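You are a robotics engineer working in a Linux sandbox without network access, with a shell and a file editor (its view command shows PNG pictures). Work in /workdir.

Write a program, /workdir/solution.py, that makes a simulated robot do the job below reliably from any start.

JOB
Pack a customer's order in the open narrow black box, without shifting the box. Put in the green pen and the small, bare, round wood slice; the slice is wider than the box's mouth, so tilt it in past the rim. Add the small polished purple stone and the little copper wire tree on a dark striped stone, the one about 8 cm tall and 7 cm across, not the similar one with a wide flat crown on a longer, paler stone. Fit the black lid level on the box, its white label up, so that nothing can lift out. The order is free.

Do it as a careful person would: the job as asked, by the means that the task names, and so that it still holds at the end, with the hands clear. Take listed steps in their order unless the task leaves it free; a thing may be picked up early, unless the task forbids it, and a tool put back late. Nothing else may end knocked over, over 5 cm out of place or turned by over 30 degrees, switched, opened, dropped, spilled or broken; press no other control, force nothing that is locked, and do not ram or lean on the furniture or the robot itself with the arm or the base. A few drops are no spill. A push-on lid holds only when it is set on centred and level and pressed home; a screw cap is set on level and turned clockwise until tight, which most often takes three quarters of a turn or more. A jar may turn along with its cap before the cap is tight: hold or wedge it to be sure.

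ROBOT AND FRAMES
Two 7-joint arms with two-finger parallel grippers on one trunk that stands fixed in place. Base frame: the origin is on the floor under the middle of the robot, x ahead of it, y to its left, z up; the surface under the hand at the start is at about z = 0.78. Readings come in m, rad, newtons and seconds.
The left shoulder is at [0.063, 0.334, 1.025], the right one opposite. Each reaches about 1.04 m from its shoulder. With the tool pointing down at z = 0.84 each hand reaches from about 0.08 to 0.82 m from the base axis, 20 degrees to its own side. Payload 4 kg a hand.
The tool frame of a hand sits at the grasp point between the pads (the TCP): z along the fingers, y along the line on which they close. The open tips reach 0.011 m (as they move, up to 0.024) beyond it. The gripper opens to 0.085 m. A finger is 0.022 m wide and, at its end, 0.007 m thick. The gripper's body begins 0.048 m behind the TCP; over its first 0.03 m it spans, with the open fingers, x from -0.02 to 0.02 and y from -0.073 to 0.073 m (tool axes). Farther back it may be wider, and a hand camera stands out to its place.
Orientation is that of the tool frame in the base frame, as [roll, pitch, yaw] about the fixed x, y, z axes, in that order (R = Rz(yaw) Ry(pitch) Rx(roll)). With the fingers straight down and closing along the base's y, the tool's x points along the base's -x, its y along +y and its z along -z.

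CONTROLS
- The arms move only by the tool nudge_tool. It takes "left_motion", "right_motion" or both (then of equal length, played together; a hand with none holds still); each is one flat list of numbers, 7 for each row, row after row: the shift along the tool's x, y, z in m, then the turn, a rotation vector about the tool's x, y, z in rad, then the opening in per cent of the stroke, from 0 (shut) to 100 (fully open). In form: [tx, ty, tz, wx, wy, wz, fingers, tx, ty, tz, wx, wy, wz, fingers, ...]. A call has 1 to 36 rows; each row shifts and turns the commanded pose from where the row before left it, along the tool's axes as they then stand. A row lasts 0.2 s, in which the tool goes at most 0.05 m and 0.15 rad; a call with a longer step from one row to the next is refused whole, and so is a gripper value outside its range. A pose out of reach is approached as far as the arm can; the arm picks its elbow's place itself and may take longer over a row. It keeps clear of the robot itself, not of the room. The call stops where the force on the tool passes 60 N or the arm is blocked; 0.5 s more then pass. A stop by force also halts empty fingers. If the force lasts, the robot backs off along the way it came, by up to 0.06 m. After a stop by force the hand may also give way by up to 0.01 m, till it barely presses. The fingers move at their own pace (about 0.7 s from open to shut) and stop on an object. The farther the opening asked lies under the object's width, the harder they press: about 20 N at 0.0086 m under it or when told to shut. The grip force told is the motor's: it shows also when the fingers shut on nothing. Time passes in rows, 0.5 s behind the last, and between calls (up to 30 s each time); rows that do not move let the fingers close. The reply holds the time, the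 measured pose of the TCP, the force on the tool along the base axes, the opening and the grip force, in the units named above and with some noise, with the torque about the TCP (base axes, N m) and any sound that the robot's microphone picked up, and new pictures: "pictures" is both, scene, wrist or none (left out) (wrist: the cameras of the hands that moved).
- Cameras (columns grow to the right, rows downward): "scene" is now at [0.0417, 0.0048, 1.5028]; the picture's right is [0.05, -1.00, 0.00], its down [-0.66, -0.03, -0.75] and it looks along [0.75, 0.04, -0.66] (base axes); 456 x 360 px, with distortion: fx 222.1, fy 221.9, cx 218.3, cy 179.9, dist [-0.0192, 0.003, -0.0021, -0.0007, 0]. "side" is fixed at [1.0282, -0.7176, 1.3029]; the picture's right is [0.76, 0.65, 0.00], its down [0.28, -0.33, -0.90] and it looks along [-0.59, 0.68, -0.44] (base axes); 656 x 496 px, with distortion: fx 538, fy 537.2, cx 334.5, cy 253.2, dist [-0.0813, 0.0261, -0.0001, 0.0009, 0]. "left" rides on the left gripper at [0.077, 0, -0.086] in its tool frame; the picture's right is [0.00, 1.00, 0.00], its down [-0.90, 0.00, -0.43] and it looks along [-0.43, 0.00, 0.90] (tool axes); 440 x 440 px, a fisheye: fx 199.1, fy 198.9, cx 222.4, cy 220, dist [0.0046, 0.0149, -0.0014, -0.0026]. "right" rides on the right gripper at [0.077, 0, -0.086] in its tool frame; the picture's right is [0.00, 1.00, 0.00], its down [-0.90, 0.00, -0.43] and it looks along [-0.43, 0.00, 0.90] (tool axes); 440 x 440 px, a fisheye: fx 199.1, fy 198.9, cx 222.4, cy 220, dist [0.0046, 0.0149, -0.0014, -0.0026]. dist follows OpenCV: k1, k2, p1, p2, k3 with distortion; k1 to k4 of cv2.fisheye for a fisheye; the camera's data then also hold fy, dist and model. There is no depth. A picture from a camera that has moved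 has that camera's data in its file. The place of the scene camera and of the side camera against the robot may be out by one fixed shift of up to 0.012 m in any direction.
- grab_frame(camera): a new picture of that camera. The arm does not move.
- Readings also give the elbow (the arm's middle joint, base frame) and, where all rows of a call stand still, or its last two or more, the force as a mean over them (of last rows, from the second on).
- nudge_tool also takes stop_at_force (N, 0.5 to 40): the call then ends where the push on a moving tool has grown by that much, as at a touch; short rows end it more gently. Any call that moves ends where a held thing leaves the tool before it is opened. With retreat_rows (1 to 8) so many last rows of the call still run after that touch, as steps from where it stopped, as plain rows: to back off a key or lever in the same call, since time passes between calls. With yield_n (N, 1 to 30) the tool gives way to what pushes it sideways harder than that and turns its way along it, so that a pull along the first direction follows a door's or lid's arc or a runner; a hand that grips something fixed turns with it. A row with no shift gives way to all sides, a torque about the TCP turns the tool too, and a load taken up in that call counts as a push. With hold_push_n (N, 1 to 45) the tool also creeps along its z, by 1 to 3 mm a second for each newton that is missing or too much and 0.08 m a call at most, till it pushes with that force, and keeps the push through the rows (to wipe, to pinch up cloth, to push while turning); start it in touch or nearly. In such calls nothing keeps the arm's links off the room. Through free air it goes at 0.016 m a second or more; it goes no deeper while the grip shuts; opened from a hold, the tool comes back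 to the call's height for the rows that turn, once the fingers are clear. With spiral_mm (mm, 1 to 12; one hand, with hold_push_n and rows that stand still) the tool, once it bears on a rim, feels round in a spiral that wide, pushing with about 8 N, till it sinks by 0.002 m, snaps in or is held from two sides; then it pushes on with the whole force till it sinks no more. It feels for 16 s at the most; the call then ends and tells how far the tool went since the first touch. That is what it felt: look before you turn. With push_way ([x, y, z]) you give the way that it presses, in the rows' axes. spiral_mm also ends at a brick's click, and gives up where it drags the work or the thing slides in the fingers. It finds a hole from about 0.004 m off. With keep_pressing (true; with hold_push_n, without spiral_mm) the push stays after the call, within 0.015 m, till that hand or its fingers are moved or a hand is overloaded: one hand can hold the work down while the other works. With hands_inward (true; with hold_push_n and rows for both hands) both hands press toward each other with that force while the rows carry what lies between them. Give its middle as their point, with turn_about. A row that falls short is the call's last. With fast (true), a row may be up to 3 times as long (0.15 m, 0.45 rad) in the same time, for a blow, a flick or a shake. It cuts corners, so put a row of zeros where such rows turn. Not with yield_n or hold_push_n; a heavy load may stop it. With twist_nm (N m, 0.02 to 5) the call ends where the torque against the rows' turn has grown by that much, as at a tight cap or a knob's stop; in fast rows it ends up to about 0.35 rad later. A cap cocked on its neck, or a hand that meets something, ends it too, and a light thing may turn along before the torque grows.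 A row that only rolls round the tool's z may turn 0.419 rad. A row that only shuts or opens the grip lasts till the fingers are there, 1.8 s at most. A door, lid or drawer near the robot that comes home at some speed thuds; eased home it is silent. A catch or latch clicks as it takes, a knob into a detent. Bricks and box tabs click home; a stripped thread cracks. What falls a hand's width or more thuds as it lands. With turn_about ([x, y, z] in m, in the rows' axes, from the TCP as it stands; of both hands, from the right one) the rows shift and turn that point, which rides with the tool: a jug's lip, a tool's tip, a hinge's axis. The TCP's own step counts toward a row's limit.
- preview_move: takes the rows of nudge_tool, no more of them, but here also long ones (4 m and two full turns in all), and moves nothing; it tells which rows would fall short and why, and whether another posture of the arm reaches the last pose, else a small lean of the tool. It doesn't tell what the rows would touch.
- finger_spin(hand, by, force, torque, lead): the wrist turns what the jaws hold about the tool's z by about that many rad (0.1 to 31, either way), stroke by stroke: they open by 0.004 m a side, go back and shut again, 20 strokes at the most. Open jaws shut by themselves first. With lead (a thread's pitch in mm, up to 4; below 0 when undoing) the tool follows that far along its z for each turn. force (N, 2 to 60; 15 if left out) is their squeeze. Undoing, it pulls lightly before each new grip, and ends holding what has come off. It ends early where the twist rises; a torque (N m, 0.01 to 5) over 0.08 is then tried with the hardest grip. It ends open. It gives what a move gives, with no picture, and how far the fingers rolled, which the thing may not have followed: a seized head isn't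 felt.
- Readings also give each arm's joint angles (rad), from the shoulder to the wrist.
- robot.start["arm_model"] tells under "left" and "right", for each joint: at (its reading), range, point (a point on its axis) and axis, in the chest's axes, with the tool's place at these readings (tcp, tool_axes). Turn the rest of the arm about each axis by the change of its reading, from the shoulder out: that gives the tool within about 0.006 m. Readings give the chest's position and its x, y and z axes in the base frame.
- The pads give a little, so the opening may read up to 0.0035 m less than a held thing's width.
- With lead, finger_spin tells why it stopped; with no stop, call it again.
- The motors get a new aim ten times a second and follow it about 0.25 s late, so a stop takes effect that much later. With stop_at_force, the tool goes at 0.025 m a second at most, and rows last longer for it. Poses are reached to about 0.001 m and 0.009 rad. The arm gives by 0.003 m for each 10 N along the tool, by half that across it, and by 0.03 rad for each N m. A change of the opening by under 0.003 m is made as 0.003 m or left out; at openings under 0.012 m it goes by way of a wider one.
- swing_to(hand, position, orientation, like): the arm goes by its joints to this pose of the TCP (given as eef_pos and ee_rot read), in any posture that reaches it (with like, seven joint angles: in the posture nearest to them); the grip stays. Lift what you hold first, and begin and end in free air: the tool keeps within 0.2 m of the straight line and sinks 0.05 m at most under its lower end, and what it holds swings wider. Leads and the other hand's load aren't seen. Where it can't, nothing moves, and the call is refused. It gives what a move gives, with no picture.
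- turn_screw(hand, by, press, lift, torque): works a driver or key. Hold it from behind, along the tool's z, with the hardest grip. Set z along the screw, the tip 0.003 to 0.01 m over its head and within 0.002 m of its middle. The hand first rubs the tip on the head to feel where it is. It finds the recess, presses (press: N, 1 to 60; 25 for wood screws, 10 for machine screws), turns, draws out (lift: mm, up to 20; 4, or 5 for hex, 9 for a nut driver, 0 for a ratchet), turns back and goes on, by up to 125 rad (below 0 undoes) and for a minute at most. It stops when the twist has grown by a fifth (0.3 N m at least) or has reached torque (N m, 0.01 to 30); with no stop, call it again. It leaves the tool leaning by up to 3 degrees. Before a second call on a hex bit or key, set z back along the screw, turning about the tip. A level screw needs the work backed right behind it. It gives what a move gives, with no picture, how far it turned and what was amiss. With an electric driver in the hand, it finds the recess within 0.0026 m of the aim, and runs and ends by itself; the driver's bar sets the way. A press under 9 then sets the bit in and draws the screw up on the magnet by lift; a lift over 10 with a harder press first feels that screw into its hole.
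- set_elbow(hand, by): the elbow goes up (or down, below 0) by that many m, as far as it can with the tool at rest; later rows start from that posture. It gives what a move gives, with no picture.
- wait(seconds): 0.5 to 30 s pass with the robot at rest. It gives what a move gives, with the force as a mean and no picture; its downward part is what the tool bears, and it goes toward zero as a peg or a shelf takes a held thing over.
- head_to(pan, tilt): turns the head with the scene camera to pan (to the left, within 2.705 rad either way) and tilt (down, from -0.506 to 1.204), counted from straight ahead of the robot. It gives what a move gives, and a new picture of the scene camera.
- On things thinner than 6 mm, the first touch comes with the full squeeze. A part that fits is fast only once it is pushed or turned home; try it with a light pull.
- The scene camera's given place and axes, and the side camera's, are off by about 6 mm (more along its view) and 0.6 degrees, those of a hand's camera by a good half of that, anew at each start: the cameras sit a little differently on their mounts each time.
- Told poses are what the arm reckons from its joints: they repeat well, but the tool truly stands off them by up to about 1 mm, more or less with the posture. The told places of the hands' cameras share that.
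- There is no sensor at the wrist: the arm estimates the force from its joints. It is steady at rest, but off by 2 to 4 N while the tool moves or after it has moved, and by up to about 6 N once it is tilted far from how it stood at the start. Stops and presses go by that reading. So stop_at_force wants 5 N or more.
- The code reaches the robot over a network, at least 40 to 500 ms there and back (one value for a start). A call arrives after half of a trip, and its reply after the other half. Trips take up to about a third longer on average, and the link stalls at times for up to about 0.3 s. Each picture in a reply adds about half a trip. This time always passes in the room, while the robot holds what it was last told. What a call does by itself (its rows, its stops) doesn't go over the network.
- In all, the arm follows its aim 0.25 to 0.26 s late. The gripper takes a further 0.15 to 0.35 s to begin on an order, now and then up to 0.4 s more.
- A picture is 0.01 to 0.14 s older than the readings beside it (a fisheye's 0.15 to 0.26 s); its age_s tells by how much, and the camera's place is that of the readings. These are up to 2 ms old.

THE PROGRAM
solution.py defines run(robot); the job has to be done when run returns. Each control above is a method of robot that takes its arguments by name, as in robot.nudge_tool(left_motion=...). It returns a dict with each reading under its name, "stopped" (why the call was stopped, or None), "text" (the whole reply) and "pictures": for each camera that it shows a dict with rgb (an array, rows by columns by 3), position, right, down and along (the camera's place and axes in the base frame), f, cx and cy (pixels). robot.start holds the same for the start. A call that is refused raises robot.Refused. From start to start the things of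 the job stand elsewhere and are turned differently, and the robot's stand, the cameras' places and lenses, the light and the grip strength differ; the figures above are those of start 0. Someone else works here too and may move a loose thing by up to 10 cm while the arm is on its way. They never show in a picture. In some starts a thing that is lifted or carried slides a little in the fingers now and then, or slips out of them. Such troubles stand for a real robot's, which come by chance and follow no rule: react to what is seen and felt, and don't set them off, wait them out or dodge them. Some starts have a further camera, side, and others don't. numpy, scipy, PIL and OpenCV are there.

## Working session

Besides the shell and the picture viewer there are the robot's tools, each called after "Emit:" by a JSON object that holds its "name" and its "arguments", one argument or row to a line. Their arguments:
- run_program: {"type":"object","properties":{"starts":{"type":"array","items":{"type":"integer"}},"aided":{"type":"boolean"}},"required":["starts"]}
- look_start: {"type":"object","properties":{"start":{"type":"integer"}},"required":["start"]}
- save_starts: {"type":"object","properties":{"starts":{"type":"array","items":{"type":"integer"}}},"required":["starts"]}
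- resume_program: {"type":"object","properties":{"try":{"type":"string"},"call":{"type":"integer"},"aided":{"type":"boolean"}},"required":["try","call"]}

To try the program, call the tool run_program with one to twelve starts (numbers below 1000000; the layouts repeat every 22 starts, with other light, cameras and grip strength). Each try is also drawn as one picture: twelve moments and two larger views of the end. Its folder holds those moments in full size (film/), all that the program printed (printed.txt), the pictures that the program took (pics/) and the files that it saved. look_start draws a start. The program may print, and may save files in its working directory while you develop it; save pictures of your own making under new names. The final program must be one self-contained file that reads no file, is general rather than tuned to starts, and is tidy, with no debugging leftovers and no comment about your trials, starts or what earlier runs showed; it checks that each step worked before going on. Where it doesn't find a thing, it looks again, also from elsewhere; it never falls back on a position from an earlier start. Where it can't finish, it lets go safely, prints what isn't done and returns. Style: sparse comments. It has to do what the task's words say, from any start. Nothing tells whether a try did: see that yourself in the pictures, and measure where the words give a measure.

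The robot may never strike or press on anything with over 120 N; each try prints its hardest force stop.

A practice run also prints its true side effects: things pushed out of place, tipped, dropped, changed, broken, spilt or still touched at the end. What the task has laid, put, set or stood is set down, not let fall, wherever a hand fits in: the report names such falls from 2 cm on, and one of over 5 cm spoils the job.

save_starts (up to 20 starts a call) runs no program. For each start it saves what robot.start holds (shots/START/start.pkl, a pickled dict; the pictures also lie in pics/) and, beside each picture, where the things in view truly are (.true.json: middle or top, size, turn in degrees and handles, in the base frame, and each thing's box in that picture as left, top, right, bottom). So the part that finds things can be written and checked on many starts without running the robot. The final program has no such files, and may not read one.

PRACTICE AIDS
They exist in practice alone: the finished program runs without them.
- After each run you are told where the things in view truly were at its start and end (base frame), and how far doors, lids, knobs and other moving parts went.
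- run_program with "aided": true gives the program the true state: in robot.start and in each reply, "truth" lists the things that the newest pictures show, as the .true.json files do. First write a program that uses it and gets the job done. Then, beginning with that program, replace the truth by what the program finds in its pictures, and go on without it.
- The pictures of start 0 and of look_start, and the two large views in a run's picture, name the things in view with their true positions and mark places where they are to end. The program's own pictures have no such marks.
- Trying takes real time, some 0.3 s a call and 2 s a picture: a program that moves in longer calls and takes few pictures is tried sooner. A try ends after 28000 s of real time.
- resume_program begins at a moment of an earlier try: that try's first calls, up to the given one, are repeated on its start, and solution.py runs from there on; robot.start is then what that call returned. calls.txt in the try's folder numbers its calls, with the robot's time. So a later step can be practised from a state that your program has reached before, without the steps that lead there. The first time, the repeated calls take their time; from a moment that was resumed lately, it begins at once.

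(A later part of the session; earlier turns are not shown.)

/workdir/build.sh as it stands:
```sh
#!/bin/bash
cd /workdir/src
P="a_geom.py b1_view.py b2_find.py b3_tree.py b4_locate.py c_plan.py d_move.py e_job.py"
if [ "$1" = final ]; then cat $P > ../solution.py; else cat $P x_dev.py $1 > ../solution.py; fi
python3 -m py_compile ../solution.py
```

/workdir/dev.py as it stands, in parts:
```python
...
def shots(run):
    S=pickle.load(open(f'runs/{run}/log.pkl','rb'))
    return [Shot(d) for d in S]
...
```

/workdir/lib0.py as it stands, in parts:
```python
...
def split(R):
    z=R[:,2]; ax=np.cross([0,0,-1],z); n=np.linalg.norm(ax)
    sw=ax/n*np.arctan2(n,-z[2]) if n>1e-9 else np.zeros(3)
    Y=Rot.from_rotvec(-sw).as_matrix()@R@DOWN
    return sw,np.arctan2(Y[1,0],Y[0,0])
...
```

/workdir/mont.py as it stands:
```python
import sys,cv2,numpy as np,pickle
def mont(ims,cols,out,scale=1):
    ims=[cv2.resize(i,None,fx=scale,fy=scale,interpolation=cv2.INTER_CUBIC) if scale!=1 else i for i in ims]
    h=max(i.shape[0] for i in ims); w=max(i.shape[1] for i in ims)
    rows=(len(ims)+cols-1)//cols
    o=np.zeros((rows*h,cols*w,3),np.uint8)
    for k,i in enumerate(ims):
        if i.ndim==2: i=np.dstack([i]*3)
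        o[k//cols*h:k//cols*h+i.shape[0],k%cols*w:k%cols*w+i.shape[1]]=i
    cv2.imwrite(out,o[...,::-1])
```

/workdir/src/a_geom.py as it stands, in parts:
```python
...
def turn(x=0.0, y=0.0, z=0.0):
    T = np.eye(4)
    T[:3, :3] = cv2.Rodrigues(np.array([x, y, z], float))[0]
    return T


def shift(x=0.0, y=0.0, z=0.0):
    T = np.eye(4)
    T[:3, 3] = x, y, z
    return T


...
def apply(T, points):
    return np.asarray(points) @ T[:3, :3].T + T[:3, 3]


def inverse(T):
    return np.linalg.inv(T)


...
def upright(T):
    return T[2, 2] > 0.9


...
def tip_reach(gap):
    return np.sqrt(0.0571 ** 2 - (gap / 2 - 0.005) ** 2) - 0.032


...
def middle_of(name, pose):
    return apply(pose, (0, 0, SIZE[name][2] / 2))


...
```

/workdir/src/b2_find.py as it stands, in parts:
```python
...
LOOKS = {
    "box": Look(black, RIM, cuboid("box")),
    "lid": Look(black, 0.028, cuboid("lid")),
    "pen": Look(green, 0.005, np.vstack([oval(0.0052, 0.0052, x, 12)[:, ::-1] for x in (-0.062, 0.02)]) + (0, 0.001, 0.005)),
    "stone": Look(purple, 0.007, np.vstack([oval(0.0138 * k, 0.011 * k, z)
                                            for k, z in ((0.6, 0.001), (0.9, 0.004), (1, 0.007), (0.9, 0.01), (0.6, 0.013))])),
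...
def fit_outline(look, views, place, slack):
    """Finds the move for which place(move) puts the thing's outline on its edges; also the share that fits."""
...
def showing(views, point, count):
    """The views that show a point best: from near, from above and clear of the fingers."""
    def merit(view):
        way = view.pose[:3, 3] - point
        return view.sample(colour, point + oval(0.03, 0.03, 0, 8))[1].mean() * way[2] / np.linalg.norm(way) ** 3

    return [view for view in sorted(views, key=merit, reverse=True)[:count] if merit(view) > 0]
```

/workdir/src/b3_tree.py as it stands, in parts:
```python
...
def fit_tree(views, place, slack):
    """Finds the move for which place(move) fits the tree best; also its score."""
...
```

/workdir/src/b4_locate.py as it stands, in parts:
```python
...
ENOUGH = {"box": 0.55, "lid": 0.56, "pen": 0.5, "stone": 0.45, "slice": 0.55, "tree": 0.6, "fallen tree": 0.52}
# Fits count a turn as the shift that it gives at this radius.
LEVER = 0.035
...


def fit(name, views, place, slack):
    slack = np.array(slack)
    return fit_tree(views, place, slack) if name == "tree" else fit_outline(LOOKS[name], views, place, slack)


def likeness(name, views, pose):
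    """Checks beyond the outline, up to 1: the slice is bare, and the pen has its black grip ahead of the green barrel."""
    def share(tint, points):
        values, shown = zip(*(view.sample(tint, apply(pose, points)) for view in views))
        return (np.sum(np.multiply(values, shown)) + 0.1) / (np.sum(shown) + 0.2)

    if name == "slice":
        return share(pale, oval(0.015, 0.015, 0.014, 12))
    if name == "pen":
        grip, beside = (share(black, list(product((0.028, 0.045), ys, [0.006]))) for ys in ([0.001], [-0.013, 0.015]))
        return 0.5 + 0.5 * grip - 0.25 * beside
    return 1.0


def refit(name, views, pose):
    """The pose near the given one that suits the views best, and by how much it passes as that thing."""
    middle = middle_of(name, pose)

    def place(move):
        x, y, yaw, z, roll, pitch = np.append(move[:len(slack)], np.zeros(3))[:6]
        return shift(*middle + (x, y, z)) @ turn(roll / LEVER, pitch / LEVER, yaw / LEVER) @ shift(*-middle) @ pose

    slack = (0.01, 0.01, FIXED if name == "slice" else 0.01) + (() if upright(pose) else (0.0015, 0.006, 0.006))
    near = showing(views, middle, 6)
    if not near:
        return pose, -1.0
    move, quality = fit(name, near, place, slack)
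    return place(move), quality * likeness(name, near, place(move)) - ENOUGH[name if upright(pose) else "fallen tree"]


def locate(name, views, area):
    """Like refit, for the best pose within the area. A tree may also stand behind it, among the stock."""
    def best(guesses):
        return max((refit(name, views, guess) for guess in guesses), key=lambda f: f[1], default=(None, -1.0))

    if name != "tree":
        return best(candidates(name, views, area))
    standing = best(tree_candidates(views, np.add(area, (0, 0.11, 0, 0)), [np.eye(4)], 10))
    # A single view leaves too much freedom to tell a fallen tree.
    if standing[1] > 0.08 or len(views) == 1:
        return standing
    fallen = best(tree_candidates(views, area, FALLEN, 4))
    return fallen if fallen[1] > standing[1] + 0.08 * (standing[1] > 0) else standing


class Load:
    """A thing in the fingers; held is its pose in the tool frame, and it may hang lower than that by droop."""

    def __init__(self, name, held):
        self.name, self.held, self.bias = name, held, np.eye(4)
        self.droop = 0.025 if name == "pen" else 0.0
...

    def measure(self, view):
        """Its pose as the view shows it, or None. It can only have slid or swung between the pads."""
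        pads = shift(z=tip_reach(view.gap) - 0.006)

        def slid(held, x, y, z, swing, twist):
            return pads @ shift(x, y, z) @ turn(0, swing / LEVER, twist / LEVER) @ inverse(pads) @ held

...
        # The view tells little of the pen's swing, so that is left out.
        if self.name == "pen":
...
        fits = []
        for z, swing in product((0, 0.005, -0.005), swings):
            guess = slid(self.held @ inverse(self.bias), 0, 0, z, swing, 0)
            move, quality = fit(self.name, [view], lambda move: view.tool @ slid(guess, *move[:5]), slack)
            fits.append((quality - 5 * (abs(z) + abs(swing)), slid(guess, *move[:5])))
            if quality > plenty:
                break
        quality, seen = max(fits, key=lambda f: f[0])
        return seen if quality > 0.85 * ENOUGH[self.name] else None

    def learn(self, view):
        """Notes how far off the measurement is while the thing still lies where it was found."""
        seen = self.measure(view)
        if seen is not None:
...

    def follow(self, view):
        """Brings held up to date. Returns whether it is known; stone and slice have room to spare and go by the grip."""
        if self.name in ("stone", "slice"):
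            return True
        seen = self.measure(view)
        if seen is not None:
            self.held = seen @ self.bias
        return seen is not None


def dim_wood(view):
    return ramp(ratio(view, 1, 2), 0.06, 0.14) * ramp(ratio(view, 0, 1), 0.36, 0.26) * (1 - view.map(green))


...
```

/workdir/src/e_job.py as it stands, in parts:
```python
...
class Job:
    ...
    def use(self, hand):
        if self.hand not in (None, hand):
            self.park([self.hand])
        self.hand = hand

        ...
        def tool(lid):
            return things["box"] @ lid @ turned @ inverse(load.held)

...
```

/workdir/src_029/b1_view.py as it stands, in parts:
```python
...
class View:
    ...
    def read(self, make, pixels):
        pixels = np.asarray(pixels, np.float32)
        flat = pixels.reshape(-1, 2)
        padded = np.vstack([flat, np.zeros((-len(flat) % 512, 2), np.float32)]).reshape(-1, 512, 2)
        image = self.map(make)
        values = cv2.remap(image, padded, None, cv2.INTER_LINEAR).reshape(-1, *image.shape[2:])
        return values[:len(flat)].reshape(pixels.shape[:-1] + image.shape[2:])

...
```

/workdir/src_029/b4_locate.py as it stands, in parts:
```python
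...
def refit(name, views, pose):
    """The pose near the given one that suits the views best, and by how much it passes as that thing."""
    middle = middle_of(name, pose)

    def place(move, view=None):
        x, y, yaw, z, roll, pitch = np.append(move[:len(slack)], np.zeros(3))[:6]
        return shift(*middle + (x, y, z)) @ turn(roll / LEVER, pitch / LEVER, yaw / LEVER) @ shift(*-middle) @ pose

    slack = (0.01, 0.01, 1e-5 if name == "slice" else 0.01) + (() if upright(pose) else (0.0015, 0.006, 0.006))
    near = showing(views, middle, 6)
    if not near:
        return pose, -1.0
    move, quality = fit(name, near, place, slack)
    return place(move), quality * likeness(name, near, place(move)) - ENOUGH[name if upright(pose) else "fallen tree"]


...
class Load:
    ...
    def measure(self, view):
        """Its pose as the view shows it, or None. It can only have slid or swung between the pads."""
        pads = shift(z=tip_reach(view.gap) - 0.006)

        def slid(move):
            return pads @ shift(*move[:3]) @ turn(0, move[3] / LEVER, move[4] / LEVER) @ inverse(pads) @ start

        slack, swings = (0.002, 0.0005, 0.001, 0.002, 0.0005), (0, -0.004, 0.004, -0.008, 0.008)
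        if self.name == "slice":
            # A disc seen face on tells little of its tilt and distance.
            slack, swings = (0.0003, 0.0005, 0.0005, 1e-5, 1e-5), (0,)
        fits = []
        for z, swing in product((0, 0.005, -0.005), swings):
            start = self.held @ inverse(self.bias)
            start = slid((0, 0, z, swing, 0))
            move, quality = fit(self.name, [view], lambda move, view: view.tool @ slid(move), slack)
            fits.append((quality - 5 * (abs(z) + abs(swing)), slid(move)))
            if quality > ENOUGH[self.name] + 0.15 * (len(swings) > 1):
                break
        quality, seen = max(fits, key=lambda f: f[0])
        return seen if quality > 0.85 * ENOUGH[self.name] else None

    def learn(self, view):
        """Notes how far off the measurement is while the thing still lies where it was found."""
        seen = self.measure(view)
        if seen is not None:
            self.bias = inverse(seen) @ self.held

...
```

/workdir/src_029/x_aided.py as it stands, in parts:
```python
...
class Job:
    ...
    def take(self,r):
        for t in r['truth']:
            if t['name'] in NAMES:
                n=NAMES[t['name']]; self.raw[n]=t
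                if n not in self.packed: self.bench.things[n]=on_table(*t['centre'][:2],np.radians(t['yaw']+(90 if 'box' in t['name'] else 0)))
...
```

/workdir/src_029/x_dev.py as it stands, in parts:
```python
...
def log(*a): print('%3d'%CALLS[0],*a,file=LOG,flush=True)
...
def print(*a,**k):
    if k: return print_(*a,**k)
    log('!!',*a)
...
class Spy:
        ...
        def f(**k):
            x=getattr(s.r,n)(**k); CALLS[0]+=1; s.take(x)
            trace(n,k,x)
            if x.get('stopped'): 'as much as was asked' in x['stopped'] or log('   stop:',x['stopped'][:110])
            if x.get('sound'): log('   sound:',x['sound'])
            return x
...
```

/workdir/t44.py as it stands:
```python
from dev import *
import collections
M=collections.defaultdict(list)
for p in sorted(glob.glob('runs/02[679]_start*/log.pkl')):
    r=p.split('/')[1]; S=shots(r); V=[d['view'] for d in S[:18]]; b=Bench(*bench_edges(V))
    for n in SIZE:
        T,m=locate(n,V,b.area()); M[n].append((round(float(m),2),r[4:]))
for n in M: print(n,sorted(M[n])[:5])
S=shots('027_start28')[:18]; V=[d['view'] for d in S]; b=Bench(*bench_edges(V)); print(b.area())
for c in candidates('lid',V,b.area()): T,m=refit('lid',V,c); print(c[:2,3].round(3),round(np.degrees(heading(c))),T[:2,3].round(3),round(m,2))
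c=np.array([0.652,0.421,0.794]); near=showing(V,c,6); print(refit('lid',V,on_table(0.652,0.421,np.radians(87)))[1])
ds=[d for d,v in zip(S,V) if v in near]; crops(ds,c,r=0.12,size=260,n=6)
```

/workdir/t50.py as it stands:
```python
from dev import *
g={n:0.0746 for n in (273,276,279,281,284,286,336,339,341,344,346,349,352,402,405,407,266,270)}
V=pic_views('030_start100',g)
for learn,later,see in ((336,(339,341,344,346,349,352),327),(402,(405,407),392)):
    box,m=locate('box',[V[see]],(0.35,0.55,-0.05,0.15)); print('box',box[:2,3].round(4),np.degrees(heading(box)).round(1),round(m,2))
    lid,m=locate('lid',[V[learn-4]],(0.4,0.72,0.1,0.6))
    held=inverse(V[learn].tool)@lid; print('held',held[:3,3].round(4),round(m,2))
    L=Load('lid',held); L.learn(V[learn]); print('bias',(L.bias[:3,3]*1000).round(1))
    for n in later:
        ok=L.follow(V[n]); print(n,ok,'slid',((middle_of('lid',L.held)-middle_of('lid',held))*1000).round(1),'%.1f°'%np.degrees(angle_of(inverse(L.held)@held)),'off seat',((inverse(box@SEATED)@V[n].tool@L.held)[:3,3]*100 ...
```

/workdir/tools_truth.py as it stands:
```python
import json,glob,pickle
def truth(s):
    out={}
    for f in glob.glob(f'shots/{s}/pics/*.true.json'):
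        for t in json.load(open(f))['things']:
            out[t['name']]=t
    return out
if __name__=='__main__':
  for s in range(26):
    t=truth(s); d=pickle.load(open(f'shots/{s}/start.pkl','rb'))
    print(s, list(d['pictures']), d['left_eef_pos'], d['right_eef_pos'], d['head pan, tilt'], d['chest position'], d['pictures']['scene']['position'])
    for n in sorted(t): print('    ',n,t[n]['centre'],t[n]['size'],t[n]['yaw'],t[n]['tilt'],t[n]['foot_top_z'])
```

View /workdir/v/a.png

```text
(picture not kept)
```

```bash
cd /workdir && python3 - <<'E'
p='src/b4_locate.py'; s=open(p).read()
old=s[s.index("class Load:"):s.index("def dim_wood")]
new='''class Load:
    """A thing in the fingers; held is its pose in the tool frame, and it may hang lower than that by droop."""

    def __init__(self, name, held):
        self.name, self.held, self.bias = name, held, np.eye(4)
        self.droop = 0.025 if name == "pen" else 0.0
        self.sideways = 0.0005

    def measure(self, view):
        """Its pose as the view shows it, or None. It can only have slid or swung between the pads."""
        pads = shift(z=tip_reach(view.gap) - 0.006)

        def slid(held, x, y, z, swing, twist):
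            return pads @ shift(x, y, z) @ turn(0, swing / LEVER, twist / LEVER) @ inverse(pads) @ held

        slack, swings, plenty = (0.002, self.sideways, 0.001, 0.002, self.sideways), (0, -0.004, 0.004, -0.008, 0.008), 0.76
        # The view tells little of the pen's swing, so that is left out.
        if self.name == "pen":
            slack, swings, plenty = (0.002, 0.0005, FIXED, FIXED, 0.0005), (0,), 0.5
        fits = []
        for z, swing in product((0, 0.005, -0.005), swings):
            guess = slid(self.held @ inverse(self.bias), 0, 0, z, swing, 0)
            move, quality = fit(self.name, [view], lambda move: view.tool @ slid(guess, *move[:5]), slack)
            fits.append((quality - 5 * (abs(z) + abs(swing)), slid(guess, *move[:5])))
            if quality > plenty:
                break
        quality, seen = max(fits, key=lambda f: f[0])
        return seen if quality > 0.85 * ENOUGH[self.name] else None

    def learn(self, view):
        """Notes how far off the measurement is while the thing still lies where it was found."""
        seen = self.measure(view)
        if seen is not None:
            self.bias, self.sideways = inverse(seen) @ self.held, FIXED

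    def follow(self, view):
        """Brings held up to date. Returns whether it is known; stone and slice have room to spare and go by the grip."""
        if self.name in ("stone", "slice"):
            return True
        seen = self.measure(view)
        if seen is not None:
            self.held = seen @ self.bias
        return seen is not None


'''
s=s.replace(old,new)
s=s.replace('''LEVER = 0.035
''','''LEVER = 0.035
# The slack of a freedom that a fit is not to use.
FIXED = 1e-5
''').replace('(0.01, 0.01, 1e-5 if name','(0.01, 0.01, FIXED if name')
open(p,'w').write(s)
E
python3 t50.py; cat > t52.py <<'E'
from dev import *
E=[]
for p in sorted(glob.glob('runs/0[23][5-9]_start*/log.pkl')):
    run=p.split('/')[1]
    if int(run[:3])<26: continue
    L=None
    for s in shots(run):
        if s['load']!='lid': continue
        v=s['view']; t=s['truth'].get('lid')
        if s['by']=='pick':
            L=Load('lid',s['held']); L.learn(v); h0=s['held']; t0=t and apply(inverse(v.tool),t['centre'])
        elif L and s['by']=='check_load':
            ok=L.follow(v)
            if t and t0 is not None:
                m=(middle_of('lid',L.held)-middle_of('lid',h0))*1000; tr=(apply(inverse(v.tool),t['centre'])-t0)*1000; E.append(m-tr)
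                tilt=np.degrees(np.arccos(np.clip((v.tool@L.held)[2,2],-1,1)))
                if not ok or np.linalg.norm(m-tr)>2.5 or np.linalg.norm(tr)>5 or abs(tilt-t['tilt'])>1.5: print(run,s['call'],ok,m.round(1),tr.round(1),round(tilt,1),t['tilt'])
E=np.array(E); print(len(E),E.mean(0).round(2),E.std(0).round(2))
E
python3 t52.py
```

```text
box [0.4425 0.0603] 136.5 0.19
held [0.0013 0.0005 0.0239] 0.38
bias [0.2 0.3 0.1]
339 True slid [-0.   0.  -0.6] 1.6° off seat [ 0.9 -0.  38.8] unslid [ 0.5 -0.  38.2]
341 True slid [-0.5  0.   1.4] 0.0° off seat [-1.8 -4.9 -0.4] unslid [-2.4 -4.9  1. ]
344 True slid [-0.5  0.   1.4] 0.2° off seat [-1.9 -4.7 37.1] unslid [-2.4 -4.7 38.5]
346 True slid [-0.6  0.   1.2] 0.3° off seat [ 2.2 -7.4 24. ] unslid [ 1.7 -7.6 25.1]
349 True slid [-0.6  0.   1.1] 0.4° off seat [-0.6 -0.1 37.4] unslid [-1.1 -0.1 38.5]
352 True slid [-0.5  0.   0.8] 0.8° off seat [ 0.9 -6.1 18.3] unslid [ 0.5 -6.  19.1]
box [0.4462 0.0646] 136.6 0.19
held [0.0006 0.0006 0.0234] 0.38
bias [0.  0.3 1.3]
405 True slid [-0.3  0.   0. ] 0.1° off seat [-0.7 -0.1 38.6] unslid [-1.  -0.1 38.7]
407 True slid [-0.3  0.  -1.4] 0.2° off seat [ 0.1 -3.7  0.5] unslid [-0.2 -3.7 -0.9]
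026_start1 224 True [1.  0.3 6.8] [-0.2 -0.7  9. ] 3.6 3
026_start1 226 True [0.2 0.3 7.6] [-0.8 -0.2  8.7] 0.3 0
026_start11 392 True [-0.2  0.  -3.6] [ 0.  -0.1  0.2] 0.2 0
026_start11 394 True [-0.2 -0.  -5. ] [ 0.1 -0.  -0.9] 0.4 0
026_start12 262 True [-0.5  0.5 12.3] [ 0.5 -0.1 11.8] 0.2 0
026_start12 264 True [-1.   0.3 10.7] [-0.6  0.1 11.2] 0.1 0
026_start16 139 True [ 1.4  1.  -3.9] [ 2.8 -0.4 -5.2] 0.4 0
026_start5 130 True [-0.3  0.4  7.2] [0.4 0.2 6.9] 0.2 0
026_start5 132 True [-0.6  0.4  6. ] [-0.3 -0.1  6.1] 0.1 0
027_start20 175 True [-2.2  0.6 -0.9] [-0.5  0.6 -2.8] 0.7 0
027_start21 112 True [ 0.5 -0.   2.6] [-0.6  0.5 -0.3] 0.3 0
027_start28 251 True [-0.7 -0.4 10.8] [ 0.1 -1.6 10.7] 0.2 0
027_start28 253 True [-0.7 -0.4  9.1] [-0.4 -2.   9.9] 0.3 0
029_start36 214 True [-0.1  0.9  0. ] [ 2.7 -0.6 -0.3] 0.4 0
029_start36 216 True [ 0.1  0.9 -1.6] [ 2.9 -0.7 -1.7] 0.6 0
035_start13 121 True [ 0.7 -2.2 -0.8] [-0.1  0.3 -0.6] 0.2 0
035_start21 112 True [ 0.9 -0.1  2.4] [-0.2  0.3 -0.1] 1.0 0
035_start6 254 True [ 0.7  2.4 14.6] [0.  0.2 6.1] 0.3 0
035_start6 256 True [ 0.5  2.6 12.9] [-0.1  1.   5. ] 0.5 1
84 [-0.2   0.08  0.09] [0.75 0.87 1.64]
```

```bash
cd /workdir && python3 - <<'E'
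p='src/b4_locate.py'; s=open(p).read()
s=s.replace('''# The slack of a freedom that a fit is not to use.
FIXED = 1e-5
''','')
old=s[s.index("def fit(name"):s.index("def likeness")]
new='''def fit(name, views, place, slack):
    """The best of the poses place(*move), and its quality. Freedoms without slack stay at 0."""
    free = np.flatnonzero(slack)

    def pose(move):
        return place(*move[:len(free)] @ np.eye(len(slack))[free])

    slack_of_free = np.take(slack, free)
    move, quality = fit_tree(views, pose, slack_of_free) if name == "tree" else fit_outline(LOOKS[name], views, pose, slack_of_free)
    return pose(move), quality


'''
new='''def fit(name, views, place, slack):
    """The best of the poses place(*move), and its quality. Freedoms without slack stay at 0."""
    free = np.eye(len(slack))[np.flatnonzero(slack)]

    def pose(move):
        return place(*move[:len(free)] @ free)

    move, quality = fit_tree(views, pose, free @ slack) if name == "tree" else fit_outline(LOOKS[name], views, pose, free @ slack)
    return pose(move), quality


'''
s=s.replace(old,new)
old=s[s.index("    def place(move):\n        x, y, yaw"):s.index("def locate(")]
new='''    def place(x, y, yaw, z=0.0, roll=0.0, pitch=0.0):
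        return shift(*middle + (x, y, z)) @ turn(roll / LEVER, pitch / LEVER, yaw / LEVER) @ shift(*-middle) @ pose

    slack = (0.01, 0.01, 0.01 * (name != "slice")) + (() if upright(pose) else (0.0015, 0.006, 0.006))
    near = showing(views, middle, 6)
    if not near:
        return pose, -1.0
    found, quality = fit(name, near, place, slack)
    return found, quality * likeness(name, near, found) - ENOUGH[name if upright(pose) else "fallen tree"]


'''
s=s.replace(old,new)
s=s.replace("(0.002, 0.0005, FIXED, FIXED, 0.0005)","(0.002, 0.0005, 0.0, 0.0, 0.0005)").replace("inverse(seen) @ self.held, FIXED","inverse(seen) @ self.held, 0.0")
s=s.replace('''            move, quality = fit(self.name, [view], lambda move: view.tool @ slid(guess, *move[:5]), slack)
            fits.append((quality - 5 * (abs(z) + abs(swing)), slid(guess, *move[:5])))
''','''            pose, quality = fit(self.name, [view], lambda *move: view.tool @ slid(guess, *move), slack)
            fits.append((quality - 5 * (abs(z) + abs(swing)), inverse(view.tool) @ pose))
''')
open(p,'w').write(s)
E
python3 t52.py; python3 t44.py | head -6
```

```text
026_start1 224 True [0.9 0.  6.7] [-0.2 -0.7  9. ] 3.5 3
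026_start1 226 True [0.2 0.  7.3] [-0.8 -0.2  8.7] 0.3 0
026_start11 392 True [-0.2 -0.  -3.6] [ 0.  -0.1  0.2] 0.1 0
026_start11 394 True [-0.2 -0.  -5. ] [ 0.1 -0.  -0.9] 0.4 0
026_start12 262 True [-0.6 -0.  11.5] [ 0.5 -0.1 11.8] 1.8 0
026_start12 264 True [-0.9 -0.  11. ] [-0.6  0.1 11.2] 0.0 0
026_start13 116 True [-0.3  0.  -4.6] [ 0.   0.1 -0.3] 0.2 0
026_start13 118 True [ 0.5  0.  -6.9] [ 0.4 -0.4 -1.3] 0.4 0
026_start16 139 False [ 0.1 -0.   0.2] [ 2.8 -0.4 -5.2] 0.1 0
026_start5 130 True [-0.2  0.   7.5] [0.4 0.2 6.9] 0.7 0
026_start5 132 True [-1.   0.   7.6] [-0.3 -0.1  6.1] 0.1 0
027_start21 112 True [0.5 0.  2.6] [-0.6  0.5 -0.3] 0.3 0
027_start28 251 True [-0.9  0.  14.1] [ 0.1 -1.6 10.7] 1.3 0
027_start28 253 True [-2.3 -0.  14.1] [-0.4 -2.   9.9] 1.4 0
029_start31 153 True [-1.4  0.   6.4] [-0.1 -0.1 -0.6] 1.8 0
029_start36 214 True [-0.7  0.  -6. ] [ 2.7 -0.6 -0.3] 7.3 0
029_start36 216 True [-0.1 -0.  -2.6] [ 2.9 -0.7 -1.7] 1.2 0
029_start38 175 True [-1.9 -0.   7.5] [ 0.3  0.4 -0.6] 2.0 0
035_start101 120 True [-1. -0.  1.] [-0.1 -1.3  0.3] 3.8 0
035_start101 122 True [0.7 0.  1.2] [ 0.2 -0.8 -1.9] 0.6 0
035_start13 119 True [-0.2  0.  -4.9] [0.3 0.3 0.1] 0.3 1
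035_start13 121 True [ 0.3  0.  -6.5] [-0.1  0.3 -0.6] 0.3 0
035_start21 112 True [ 0.9 -0.   2.5] [-0.2  0.3 -0.1] 1.0 0
035_start21 114 True [-0.4 -0.   9.4] [-0.3  0.4 -0.6] 2.7 0
035_start6 254 True [0.2 0.  8.7] [0.  0.2 6.1] 0.1 0
035_start6 256 True [0.1 0.  6.7] [-0.1  1.   5. ] 0.6 1
035_start7 129 False [-0.1 -0.   1.8] [ 0.7 -0.2 -0.8] 1.2 0
036_start18 108 True [-0.2 -0.  -0.2] [-1.   0.2  3.1] 0.1 0
84 [-0.31  0.06  0.23] [0.84 0.55 2.56]
box [(0.12, 'start21'), (0.14, 'start16'), (0.15, 'start11'), (0.16, 'start28'), (0.17, 'start20')]
lid [(0.05, 'start28'), (0.26, 'start35'), (0.28, 'start13'), (0.3, 'start26'), (0.32, 'start23')]
pen [(0.17, 'start28'), (0.19, 'start24'), (0.21, 'start24'), (0.24, 'start9'), (0.26, 'start16')]
stone [(0.27, 'start9'), (0.29, 'start39'), (0.29, 'start5'), (0.3, 'start12'), (0.3, 'start15')]
slice [(0.18, 'start24'), (0.18, 'start24'), (0.29, 'start16'), (0.29, 'start9'), (0.31, 'start12')]
tree [(0.08, 'start38'), (0.09, 'start20'), (0.09, 'start27'), (0.1, 'start5'), (0.11, 'start16')]
```

```bash
cd /workdir && python3 - <<'E'
p='src/b4_locate.py'; s=open(p).read()
s=s.replace("        self.sideways = 0.0005\n","").replace("self.bias, self.sideways = inverse(seen) @ self.held, 0.0","self.bias = inverse(seen) @ self.held")
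s=s.replace("(0.002, self.sideways, 0.001, 0.002, self.sideways)","(0.002, 0.0005, 0.001, 0.002, 0.0005)")
old=s[s.index("        fits = []\n"):s.index("        quality, seen = max(fits")]
new='''        expected, fits = self.held @ inverse(self.bias), []
        for z, swing in product((0, 0.005, -0.005), swings):
            guess = slid(expected, 0, 0, z, swing, 0)
            pose, quality = fit(self.name, [view], lambda *move: view.tool @ slid(guess, *move), slack)
            seen = inverse(view.tool) @ pose
            sideways = abs(middle_of(self.name, seen) - middle_of(self.name, expected))[1]
            fits.append((quality - 5 * (abs(z) + abs(swing)) - 100 * max(sideways - 0.0015, 0), seen))
            if fits[-1][0] > plenty:
                break
'''
s=s.replace(old,new)
open(p,'w').write(s)
E
python3 t52.py; python3 t50.py
```

```text
026_start1 224 True [1.  0.3 6.8] [-0.2 -0.7  9. ] 3.6 3
026_start1 226 True [0.2 0.2 7.5] [-0.8 -0.2  8.7] 0.3 0
026_start12 262 True [-0.5  0.5 12.4] [ 0.5 -0.1 11.8] 0.0 0
026_start12 264 True [-0.9  0.3 10.6] [-0.6  0.1 11.2] 0.1 0
026_start16 139 True [ 1.4  1.  -3.9] [ 2.8 -0.4 -5.2] 0.4 0
026_start5 130 True [-0.3  0.4  7.2] [0.4 0.2 6.9] 0.2 0
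026_start5 132 True [-0.6  0.5  6. ] [-0.3 -0.1  6.1] 0.1 0
027_start21 112 True [ 0.5 -0.   2.6] [-0.6  0.5 -0.3] 0.3 0
027_start28 251 True [-0.7 -0.5 10.7] [ 0.1 -1.6 10.7] 0.2 0
027_start28 253 True [-0.7 -0.4  9.2] [-0.4 -2.   9.9] 0.3 0
029_start36 214 True [-0.1  0.9  0. ] [ 2.7 -0.6 -0.3] 0.4 0
029_start36 216 True [-0.1  0.3 -2.6] [ 2.9 -0.7 -1.7] 0.3 0
035_start100 155 True [-1.2  1.7 -4.4] [-0.6 -0.6 -0.2] 0.5 0
035_start13 121 True [ 0.7 -2.2 -0.8] [-0.1  0.3 -0.6] 0.2 0
035_start21 112 True [ 0.9 -0.1  2.4] [-0.2  0.3 -0.1] 1.0 0
035_start6 254 True [-0.1 -1.   5.9] [0.  0.2 6.1] 0.7 0
035_start6 256 True [-0.3 -0.8  4.3] [-0.1  1.   5. ] 0.5 1
84 [-0.2   0.01 -0.18] [0.74 0.95 0.91]
box [0.4425 0.0603] 136.5 0.19
held [0.0013 0.0005 0.0239] 0.38
bias [0.2 0.3 0.1]
339 True slid [-0.4  0.2  3.3] 0.0° off seat [ 0.9  0.2 34.9] unslid [ 0.5 -0.  38.2]
341 True slid [-0.6  0.1  1.4] 0.0° off seat [-1.8 -4.9 -0.4] unslid [-2.4 -4.9  1. ]
344 True slid [-0.6  0.1  1.3] 0.1° off seat [-1.8 -4.7 37.2] unslid [-2.4 -4.7 38.5]
346 True slid [-0.6  0.   1.1] 0.3° off seat [ 2.2 -7.4 24.1] unslid [ 1.7 -7.6 25.1]
349 True slid [-0.6  0.   1. ] 0.3° off seat [-0.6 -0.  37.5] unslid [-1.1 -0.1 38.5]
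352 True slid [-0.5  0.   0.8] 0.8° off seat [ 0.9 -6.1 18.3] unslid [ 0.5 -6.  19.1]
box [0.4462 0.0646] 136.6 0.19
held [0.0006 0.0006 0.0234] 0.38
bias [0.  0.3 1.3]
405 True slid [-0.3  0.1 -0.2] 0.1° off seat [-0.6  0.1 38.9] unslid [-1.  -0.1 38.7]
407 True slid [-0.4  0.1 -1.6] 0.1° off seat [ 0.2 -3.6  0.7] unslid [-0.2 -3.7 -0.9]
```

```bash
cd /workdir && cat > t53.py <<'E'
from dev import *
for name in ('pen','tree'):
    E=[];Q=[]
    for p in sorted(glob.glob('runs/0[23][5-9]_start*/log.pkl')):
        run=p.split('/')[1]
        if int(run[:3])<26: continue
        L=None
        for s in shots(run):
            if s['load']!=name:
                L=None; continue
            v=s['view']; t=s['truth'].get(name)
            if L is None: L=Load(name,s['held']); h0=s['held']
            if s['by']=='pick': L.learn(v)
            elif s['by']=='check_load':
                ok=L.follow(v)
                if t:
                    e=(middle_of(name,L.held)-apply(inverse(v.tool),t['centre']))*1000; E.append(e)
                    if not ok or np.linalg.norm(e)>5: print(name,run,s['call'],ok,e.round(1))
    E=np.array(E); print(name,len(E),E.mean(0).round(2),E.std(0).round(2))
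E
python3 t53.py; ./build.sh; awk 'length>130{print FILENAME": "FNR" "length}' src/[a-e]*.py; cp -r src src_037
```

```text
pen 026_start1 57 True [ 4.9  0.8 -3.8]
pen 48 [-0.32  0.94  0.77] [1.4  1.1  0.94]
tree 029_start35 96 True [ 4.6 -0.5 -4.6]
tree 48 [ 0.74  0.35 -0.13] [1.27 0.72 1.37]
```

Emit:
{"name": "run_program", "arguments": {
  "starts": [41,42,43,44,45,46,47,48,49,50,51,52],
  "aided": true
}}

```text
start 41: the program ran to its end; ended at 313 s after 125 calls; force stops 0; side effects: none; picture: runs/037_start41/film.png
truly, at the start (base frame, m): pen middle [0.562, -0.242, 0.785], turned -178.0 degrees; black packing box middle [0.556, 0.089, 0.828], turned 69.0 degrees; small wood slice middle [0.542, -0.147, 0.787], turned -98.0 degrees; little copper tree middle [0.614, -0.048, 0.82], turned -129.0 degrees; tumbled amethyst middle [0.566, -0.301, 0.787], turned -66.0 degrees; black packing box lid middle [0.482, 0.297, 0.794], turned 91.0 degrees; flat copper tree middle [0.758, 0.139, 0.821], turned -90.0 degrees
truly, at the end (base frame, m): pen middle [0.558, 0.087, 0.788], turned 171.0 degrees; black packing box middle [0.556, 0.088, 0.828], turned 69.0 degrees; small wood slice middle [0.532, 0.097, 0.81], turned -38.0 degrees; little copper tree middle [0.589, 0.068, 0.832], turned 140.0 degrees; tumbled amethyst middle [0.499, 0.114, 0.791], turned 69.0 degrees; black packing box lid middle [0.557, 0.087, 0.866], turned 69.0 degrees

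start 42: the program ran to its end; ended at 348 s after 150 calls; force stops 0; side effects: none; picture: runs/037_start42/film.png
truly, at the start (base frame, m): pen middle [0.429, -0.041, 0.785], turned 57.0 degrees; black packing box middle [0.617, 0.11, 0.828], turned -11.0 degrees; small wood slice middle [0.552, -0.319, 0.787], turned 164.0 degrees; little copper tree middle [0.761, 0.096, 0.82], turned -90.0 degrees; tumbled amethyst middle [0.397, -0.351, 0.787], turned 127.0 degrees; black packing box lid middle [0.636, 0.492, 0.794], turned 86.0 degrees; garnet chip tree middle [0.762, -0.091, 0.821], turned -90.0 degrees
truly, at the end (base frame, m): pen middle [0.619, 0.101, 0.788], turned 72.0 degrees; black packing box middle [0.617, 0.108, 0.828], turned -12.0 degrees; small wood slice middle [0.631, 0.145, 0.815], turned 67.0 degrees; little copper tree middle [0.615, 0.072, 0.833], turned 57.0 degrees; tumbled amethyst middle [0.645, 0.159, 0.795], turned -45.0 degrees; black packing box lid middle [0.618, 0.109, 0.866], turned -12.0 degrees

start 43: the program ran to its end; ended at 285 s after 125 calls; force stops 0; side effects: none; picture: runs/037_start43/film.png
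truly, at the start (base frame, m): pen middle [0.45, -0.247, 0.785], turned 18.0 degrees; black packing box middle [0.4, 0.026, 0.828], turned 109.0 degrees; small wood slice middle [0.434, -0.384, 0.787], turned 179.0 degrees; little copper tree middle [0.598, 0.038, 0.82], turned -97.0 degrees; tumbled amethyst middle [0.517, -0.126, 0.787], turned 40.0 degrees; black packing box lid middle [0.501, 0.438, 0.794], turned 49.0 degrees; trailing bead plant middle [0.703, 0.253, 0.837], turned -90.0 degrees; flat copper tree middle [0.708, 0.139, 0.821], turned -90.0 degrees; small bead plant middle [0.692, -0.036, 0.815], turned -90.0 degrees; jade carving middle [0.72, -0.358, 0.854], turned -90.0 degrees
truly, at the end (base frame, m): pen middle [0.403, 0.031, 0.79], turned 14.0 degrees; black packing box middle [0.398, 0.029, 0.828], turned 111.0 degrees; small wood slice middle [0.369, 0.018, 0.81], turned -161.0 degrees; little copper tree middle [0.434, 0.047, 0.832], turned -179.0 degrees; tumbled amethyst middle [0.339, -0.003, 0.793], turned -44.0 degrees; black packing box lid middle [0.398, 0.028, 0.866], turned -69.0 degrees; tree pendant in its resin mould middle [0.705, 0.605, 0.786], turned -90.0 degrees
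truly, parts that move: bead scale tare button slides from 0 (shut) to 2 (open) mm: -0 at the start, -0 to -0 on the way, -0 at the end

start 44: the program ran to its end; ended at 404 s after 154 calls; force stops 0; side effects: none; picture: runs/037_start44/film.png
truly, at the start (base frame, m): pen middle [0.515, -0.192, 0.785], turned 157.0 degrees; black packing box middle [0.562, -0.025, 0.828], turned -9.0 degrees; small wood slice middle [0.666, -0.368, 0.787], turned -21.0 degrees; little copper tree middle [0.761, -0.004, 0.82], turned -90.0 degrees; tumbled amethyst middle [0.537, -0.356, 0.787], turned 48.0 degrees; black packing box lid middle [0.537, 0.321, 0.794], turned -24.0 degrees; trailing bead plant middle [0.753, 0.203, 0.837], turned -90.0 degrees; flat copper tree middle [0.758, 0.089, 0.821], turned -90.0 degrees
truly, at the end (base frame, m): pen middle [0.555, -0.033, 0.788], turned 69.0 degrees; black packing box middle [0.562, -0.027, 0.828], turned -9.0 degrees; small wood slice middle [0.566, 0.003, 0.809], turned -106.0 degrees; little copper tree middle [0.559, -0.064, 0.833], turned 70.0 degrees; tumbled amethyst middle [0.562, 0.032, 0.791], turned 4.0 degrees; black packing box lid middle [0.562, -0.026, 0.866], turned -9.0 degrees

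start 45: the program ran to its end; ended at 364 s after 154 calls; force stops 0; side effects: none; picture: runs/037_start45/film.png
truly, at the start (base frame, m): pen middle [0.502, -0.057, 0.785], turned 137.0 degrees; black packing box middle [0.492, 0.283, 0.828], turned -17.0 degrees; small wood slice middle [0.63, -0.13, 0.787], turned 175.0 degrees; little copper tree middle [0.665, 0.058, 0.82], turned 1.0 degrees; tumbled amethyst middle [0.45, -0.321, 0.787], turned -99.0 degrees; black packing box lid middle [0.5, 0.111, 0.794], turned -78.0 degrees; garnet chip tree middle [0.762, -0.141, 0.821], turned -90.0 degrees
truly, at the end (base frame, m): pen middle [0.474, 0.281, 0.788], turned -104.0 degrees; black packing box middle [0.493, 0.281, 0.828], turned -16.0 degrees; small wood slice middle [0.496, 0.312, 0.815], turned 133.0 degrees; little copper tree middle [0.488, 0.242, 0.83], turned 49.0 degrees; tumbled amethyst middle [0.508, 0.343, 0.791], turned -19.0 degrees; black packing box lid middle [0.494, 0.281, 0.866], turned -16.0 degrees

start 46: the program ran to its end; ended at 514 s after 220 calls; force stops 0; side effects: none; picture: runs/037_start46/film.png
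truly, at the start (base frame, m): pen middle [0.434, -0.027, 0.785], turned 31.0 degrees; black packing box middle [0.55, 0.05, 0.828], turned 0.0 degrees; small wood slice middle [0.639, -0.023, 0.787], turned -75.0 degrees; little copper tree middle [0.666, 0.094, 0.82], turned -141.0 degrees; tumbled amethyst middle [0.454, -0.404, 0.787], turned -37.0 degrees; black packing box lid middle [0.458, 0.254, 0.794], turned 9.0 degrees; trailing bead plant middle [0.753, 0.253, 0.837], turned -90.0 degrees; garnet chip tree middle [0.762, -0.141, 0.821], turned -90.0 degrees; flat copper tree middle [0.758, 0.139, 0.821], turned -90.0 degrees; small bead plant middle [0.742, -0.036, 0.815], turned -90.0 degrees
truly, at the end (base frame, m): pen middle [0.548, 0.05, 0.789], turned 77.0 degrees; black packing box middle [0.555, 0.045, 0.828], turned 3.0 degrees; small wood slice middle [0.549, 0.018, 0.817], turned -101.0 degrees; little copper tree middle [0.55, 0.079, 0.833], turned -103.0 degrees; tumbled amethyst middle [0.577, -0.002, 0.797], turned -155.0 degrees; black packing box lid middle [0.555, 0.045, 0.866], turned 3.0 degrees

start 47: the program ran to its end; ended at 391 s after 178 calls; force stops 0; side effects: none; picture: runs/037_start47/film.png
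truly, at the start (base frame, m): pen middle [0.515, -0.043, 0.785], turned -60.0 degrees; black packing box middle [0.576, 0.098, 0.828], turned -100.0 degrees; small wood slice middle [0.51, -0.216, 0.787], turned -12.0 degrees; little copper tree middle [0.811, 0.096, 0.82], turned -90.0 degrees; tumbled amethyst middle [0.602, -0.047, 0.787], turned 119.0 degrees; black packing box lid middle [0.575, 0.358, 0.794], turned 32.0 degrees
truly, at the end (base frame, m): pen middle [0.58, 0.076, 0.789], turned 177.0 degrees; black packing box middle [0.577, 0.098, 0.828], turned -99.0 degrees; small wood slice middle [0.547, 0.102, 0.81], turned -161.0 degrees; little copper tree middle [0.615, 0.094, 0.831], turned 156.0 degrees; tumbled amethyst middle [0.527, 0.101, 0.791], turned -81.0 degrees; black packing box lid middle [0.577, 0.099, 0.866], turned 81.0 degrees

start 48: the program ran to its end; ended at 283 s after 125 calls; force stops 0; side effects: none; picture: runs/037_start48/film.png
truly, at the start (base frame, m): pen middle [0.537, -0.123, 0.785], turned -94.0 degrees; black packing box middle [0.428, 0.058, 0.828], turned -7.0 degrees; small wood slice middle [0.632, -0.1, 0.787], turned -70.0 degrees; little copper tree middle [0.554, 0.038, 0.82], turned -102.0 degrees; tumbled amethyst middle [0.533, -0.262, 0.787], turned 50.0 degrees; black packing box lid middle [0.58, 0.227, 0.794], turned 136.0 degrees
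truly, at the end (base frame, m): pen middle [0.43, 0.065, 0.788], turned -116.0 degrees; black packing box middle [0.428, 0.057, 0.828], turned -7.0 degrees; small wood slice middle [0.423, 0.027, 0.81], turned -118.0 degrees; little copper tree middle [0.429, 0.096, 0.831], turned -120.0 degrees; tumbled amethyst middle [0.419, 0.004, 0.791], turned 18.0 degrees; black packing box lid middle [0.429, 0.057, 0.866], turned 173.0 degrees

start 49: the program ran to its end; ended at 428 s after 185 calls; force stops 0; side effects: none; picture: runs/037_start49/film.png
truly, at the start (base frame, m): pen middle [0.606, -0.251, 0.785], turned 108.0 degrees; black packing box middle [0.633, 0.026, 0.828], turned -147.0 degrees; small wood slice middle [0.474, 0.018, 0.787], turned 138.0 degrees; little copper tree middle [0.811, 0.096, 0.82], turned -90.0 degrees; tumbled amethyst middle [0.668, -0.203, 0.787], turned 72.0 degrees; black packing box lid middle [0.585, 0.255, 0.794], turned 80.0 degrees
truly, at the end (base frame, m): pen middle [0.627, 0.013, 0.789], turned 108.0 degrees; black packing box middle [0.634, 0.02, 0.828], turned -147.0 degrees; small wood slice middle [0.645, 0.003, 0.811], turned 87.0 degrees; little copper tree middle [0.611, 0.049, 0.833], turned -72.0 degrees; tumbled amethyst middle [0.67, -0.019, 0.791], turned -153.0 degrees; black packing box lid middle [0.634, 0.02, 0.866], turned 33.0 degrees

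start 50: the program ran to its end; ended at 395 s after 143 calls; force stops 0; side effects: none; picture: runs/037_start50/film.png
truly, at the start (base frame, m): pen middle [0.519, -0.165, 0.785], turned 155.0 degrees; black packing box middle [0.588, -0.049, 0.828], turned -92.0 degrees; small wood slice middle [0.633, -0.39, 0.787], turned -161.0 degrees; little copper tree middle [0.639, -0.141, 0.82], turned 97.0 degrees; tumbled amethyst middle [0.497, -0.363, 0.787], turned 163.0 degrees; black packing box lid middle [0.652, 0.421, 0.794], turned -2.0 degrees; flat copper tree middle [0.758, 0.089, 0.821], turned -90.0 degrees; trailing bead plant middle [0.753, 0.203, 0.837], turned -90.0 degrees; small bead plant middle [0.742, -0.085, 0.815], turned -90.0 degrees
truly, at the end (base frame, m): pen middle [0.582, -0.076, 0.788], turned 179.0 degrees; black packing box middle [0.588, -0.052, 0.828], turned -91.0 degrees; small wood slice middle [0.62, -0.048, 0.815], turned 155.0 degrees; little copper tree middle [0.551, -0.05, 0.824], turned -24.0 degrees; tumbled amethyst middle [0.639, -0.046, 0.791], turned -97.0 degrees; black packing box lid middle [0.589, -0.051, 0.866], turned 89.0 degrees

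start 51: the program ran to its end; ended at 335 s after 147 calls; force stops 0; side effects: none; picture: runs/037_start51/film.png
truly, at the start (base frame, m): pen middle [0.499, 0.093, 0.785], turned -36.0 degrees; black packing box middle [0.625, -0.027, 0.828], turned 6.0 degrees; small wood slice middle [0.424, -0.241, 0.787], turned 102.0 degrees; little copper tree middle [0.761, 0.046, 0.82], turned -90.0 degrees; tumbled amethyst middle [0.547, -0.026, 0.787], turned 81.0 degrees; black packing box lid middle [0.597, 0.283, 0.794], turned -153.0 degrees; garnet chip tree middle [0.762, -0.141, 0.821], turned -90.0 degrees
truly, at the end (base frame, m): pen middle [0.625, -0.029, 0.79], turned -91.0 degrees; black packing box middle [0.624, -0.023, 0.828], turned 6.0 degrees; small wood slice middle [0.622, -0.001, 0.81], turned 58.0 degrees; little copper tree middle [0.621, -0.063, 0.833], turned 83.0 degrees; tumbled amethyst middle [0.645, -0.007, 0.794], turned -90.0 degrees; black packing box lid middle [0.623, -0.022, 0.866], turned 6.0 degrees

start 52: the program ran to its end; ended at 372 s after 146 calls; force stops 0; side effects: none; picture: runs/037_start52/film.png
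truly, at the start (base frame, m): pen middle [0.619, -0.201, 0.785], turned 10.0 degrees; black packing box middle [0.432, 0.096, 0.828], turned -6.0 degrees; small wood slice middle [0.558, -0.05, 0.787], turned 26.0 degrees; little copper tree middle [0.761, 0.096, 0.82], turned -90.0 degrees; tumbled amethyst middle [0.442, -0.042, 0.787], turned 78.0 degrees; black packing box lid middle [0.455, 0.378, 0.794], turned 84.0 degrees; trailing bead plant middle [0.753, 0.303, 0.837], turned -90.0 degrees; flat copper tree middle [0.758, 0.189, 0.821], turned -90.0 degrees
truly, at the end (base frame, m): pen middle [0.41, 0.094, 0.788], turned -91.0 degrees; black packing box middle [0.429, 0.093, 0.828], turned -6.0 degrees; small wood slice middle [0.432, 0.123, 0.809], turned -14.0 degrees; little copper tree middle [0.428, 0.058, 0.832], turned 75.0 degrees; tumbled amethyst middle [0.43, 0.147, 0.791], turned 154.0 degrees; black packing box lid middle [0.43, 0.092, 0.866], turned -6.0 degrees; tree pendant in its resin mould middle [0.755, 0.655, 0.786], turned -90.0 degrees
```

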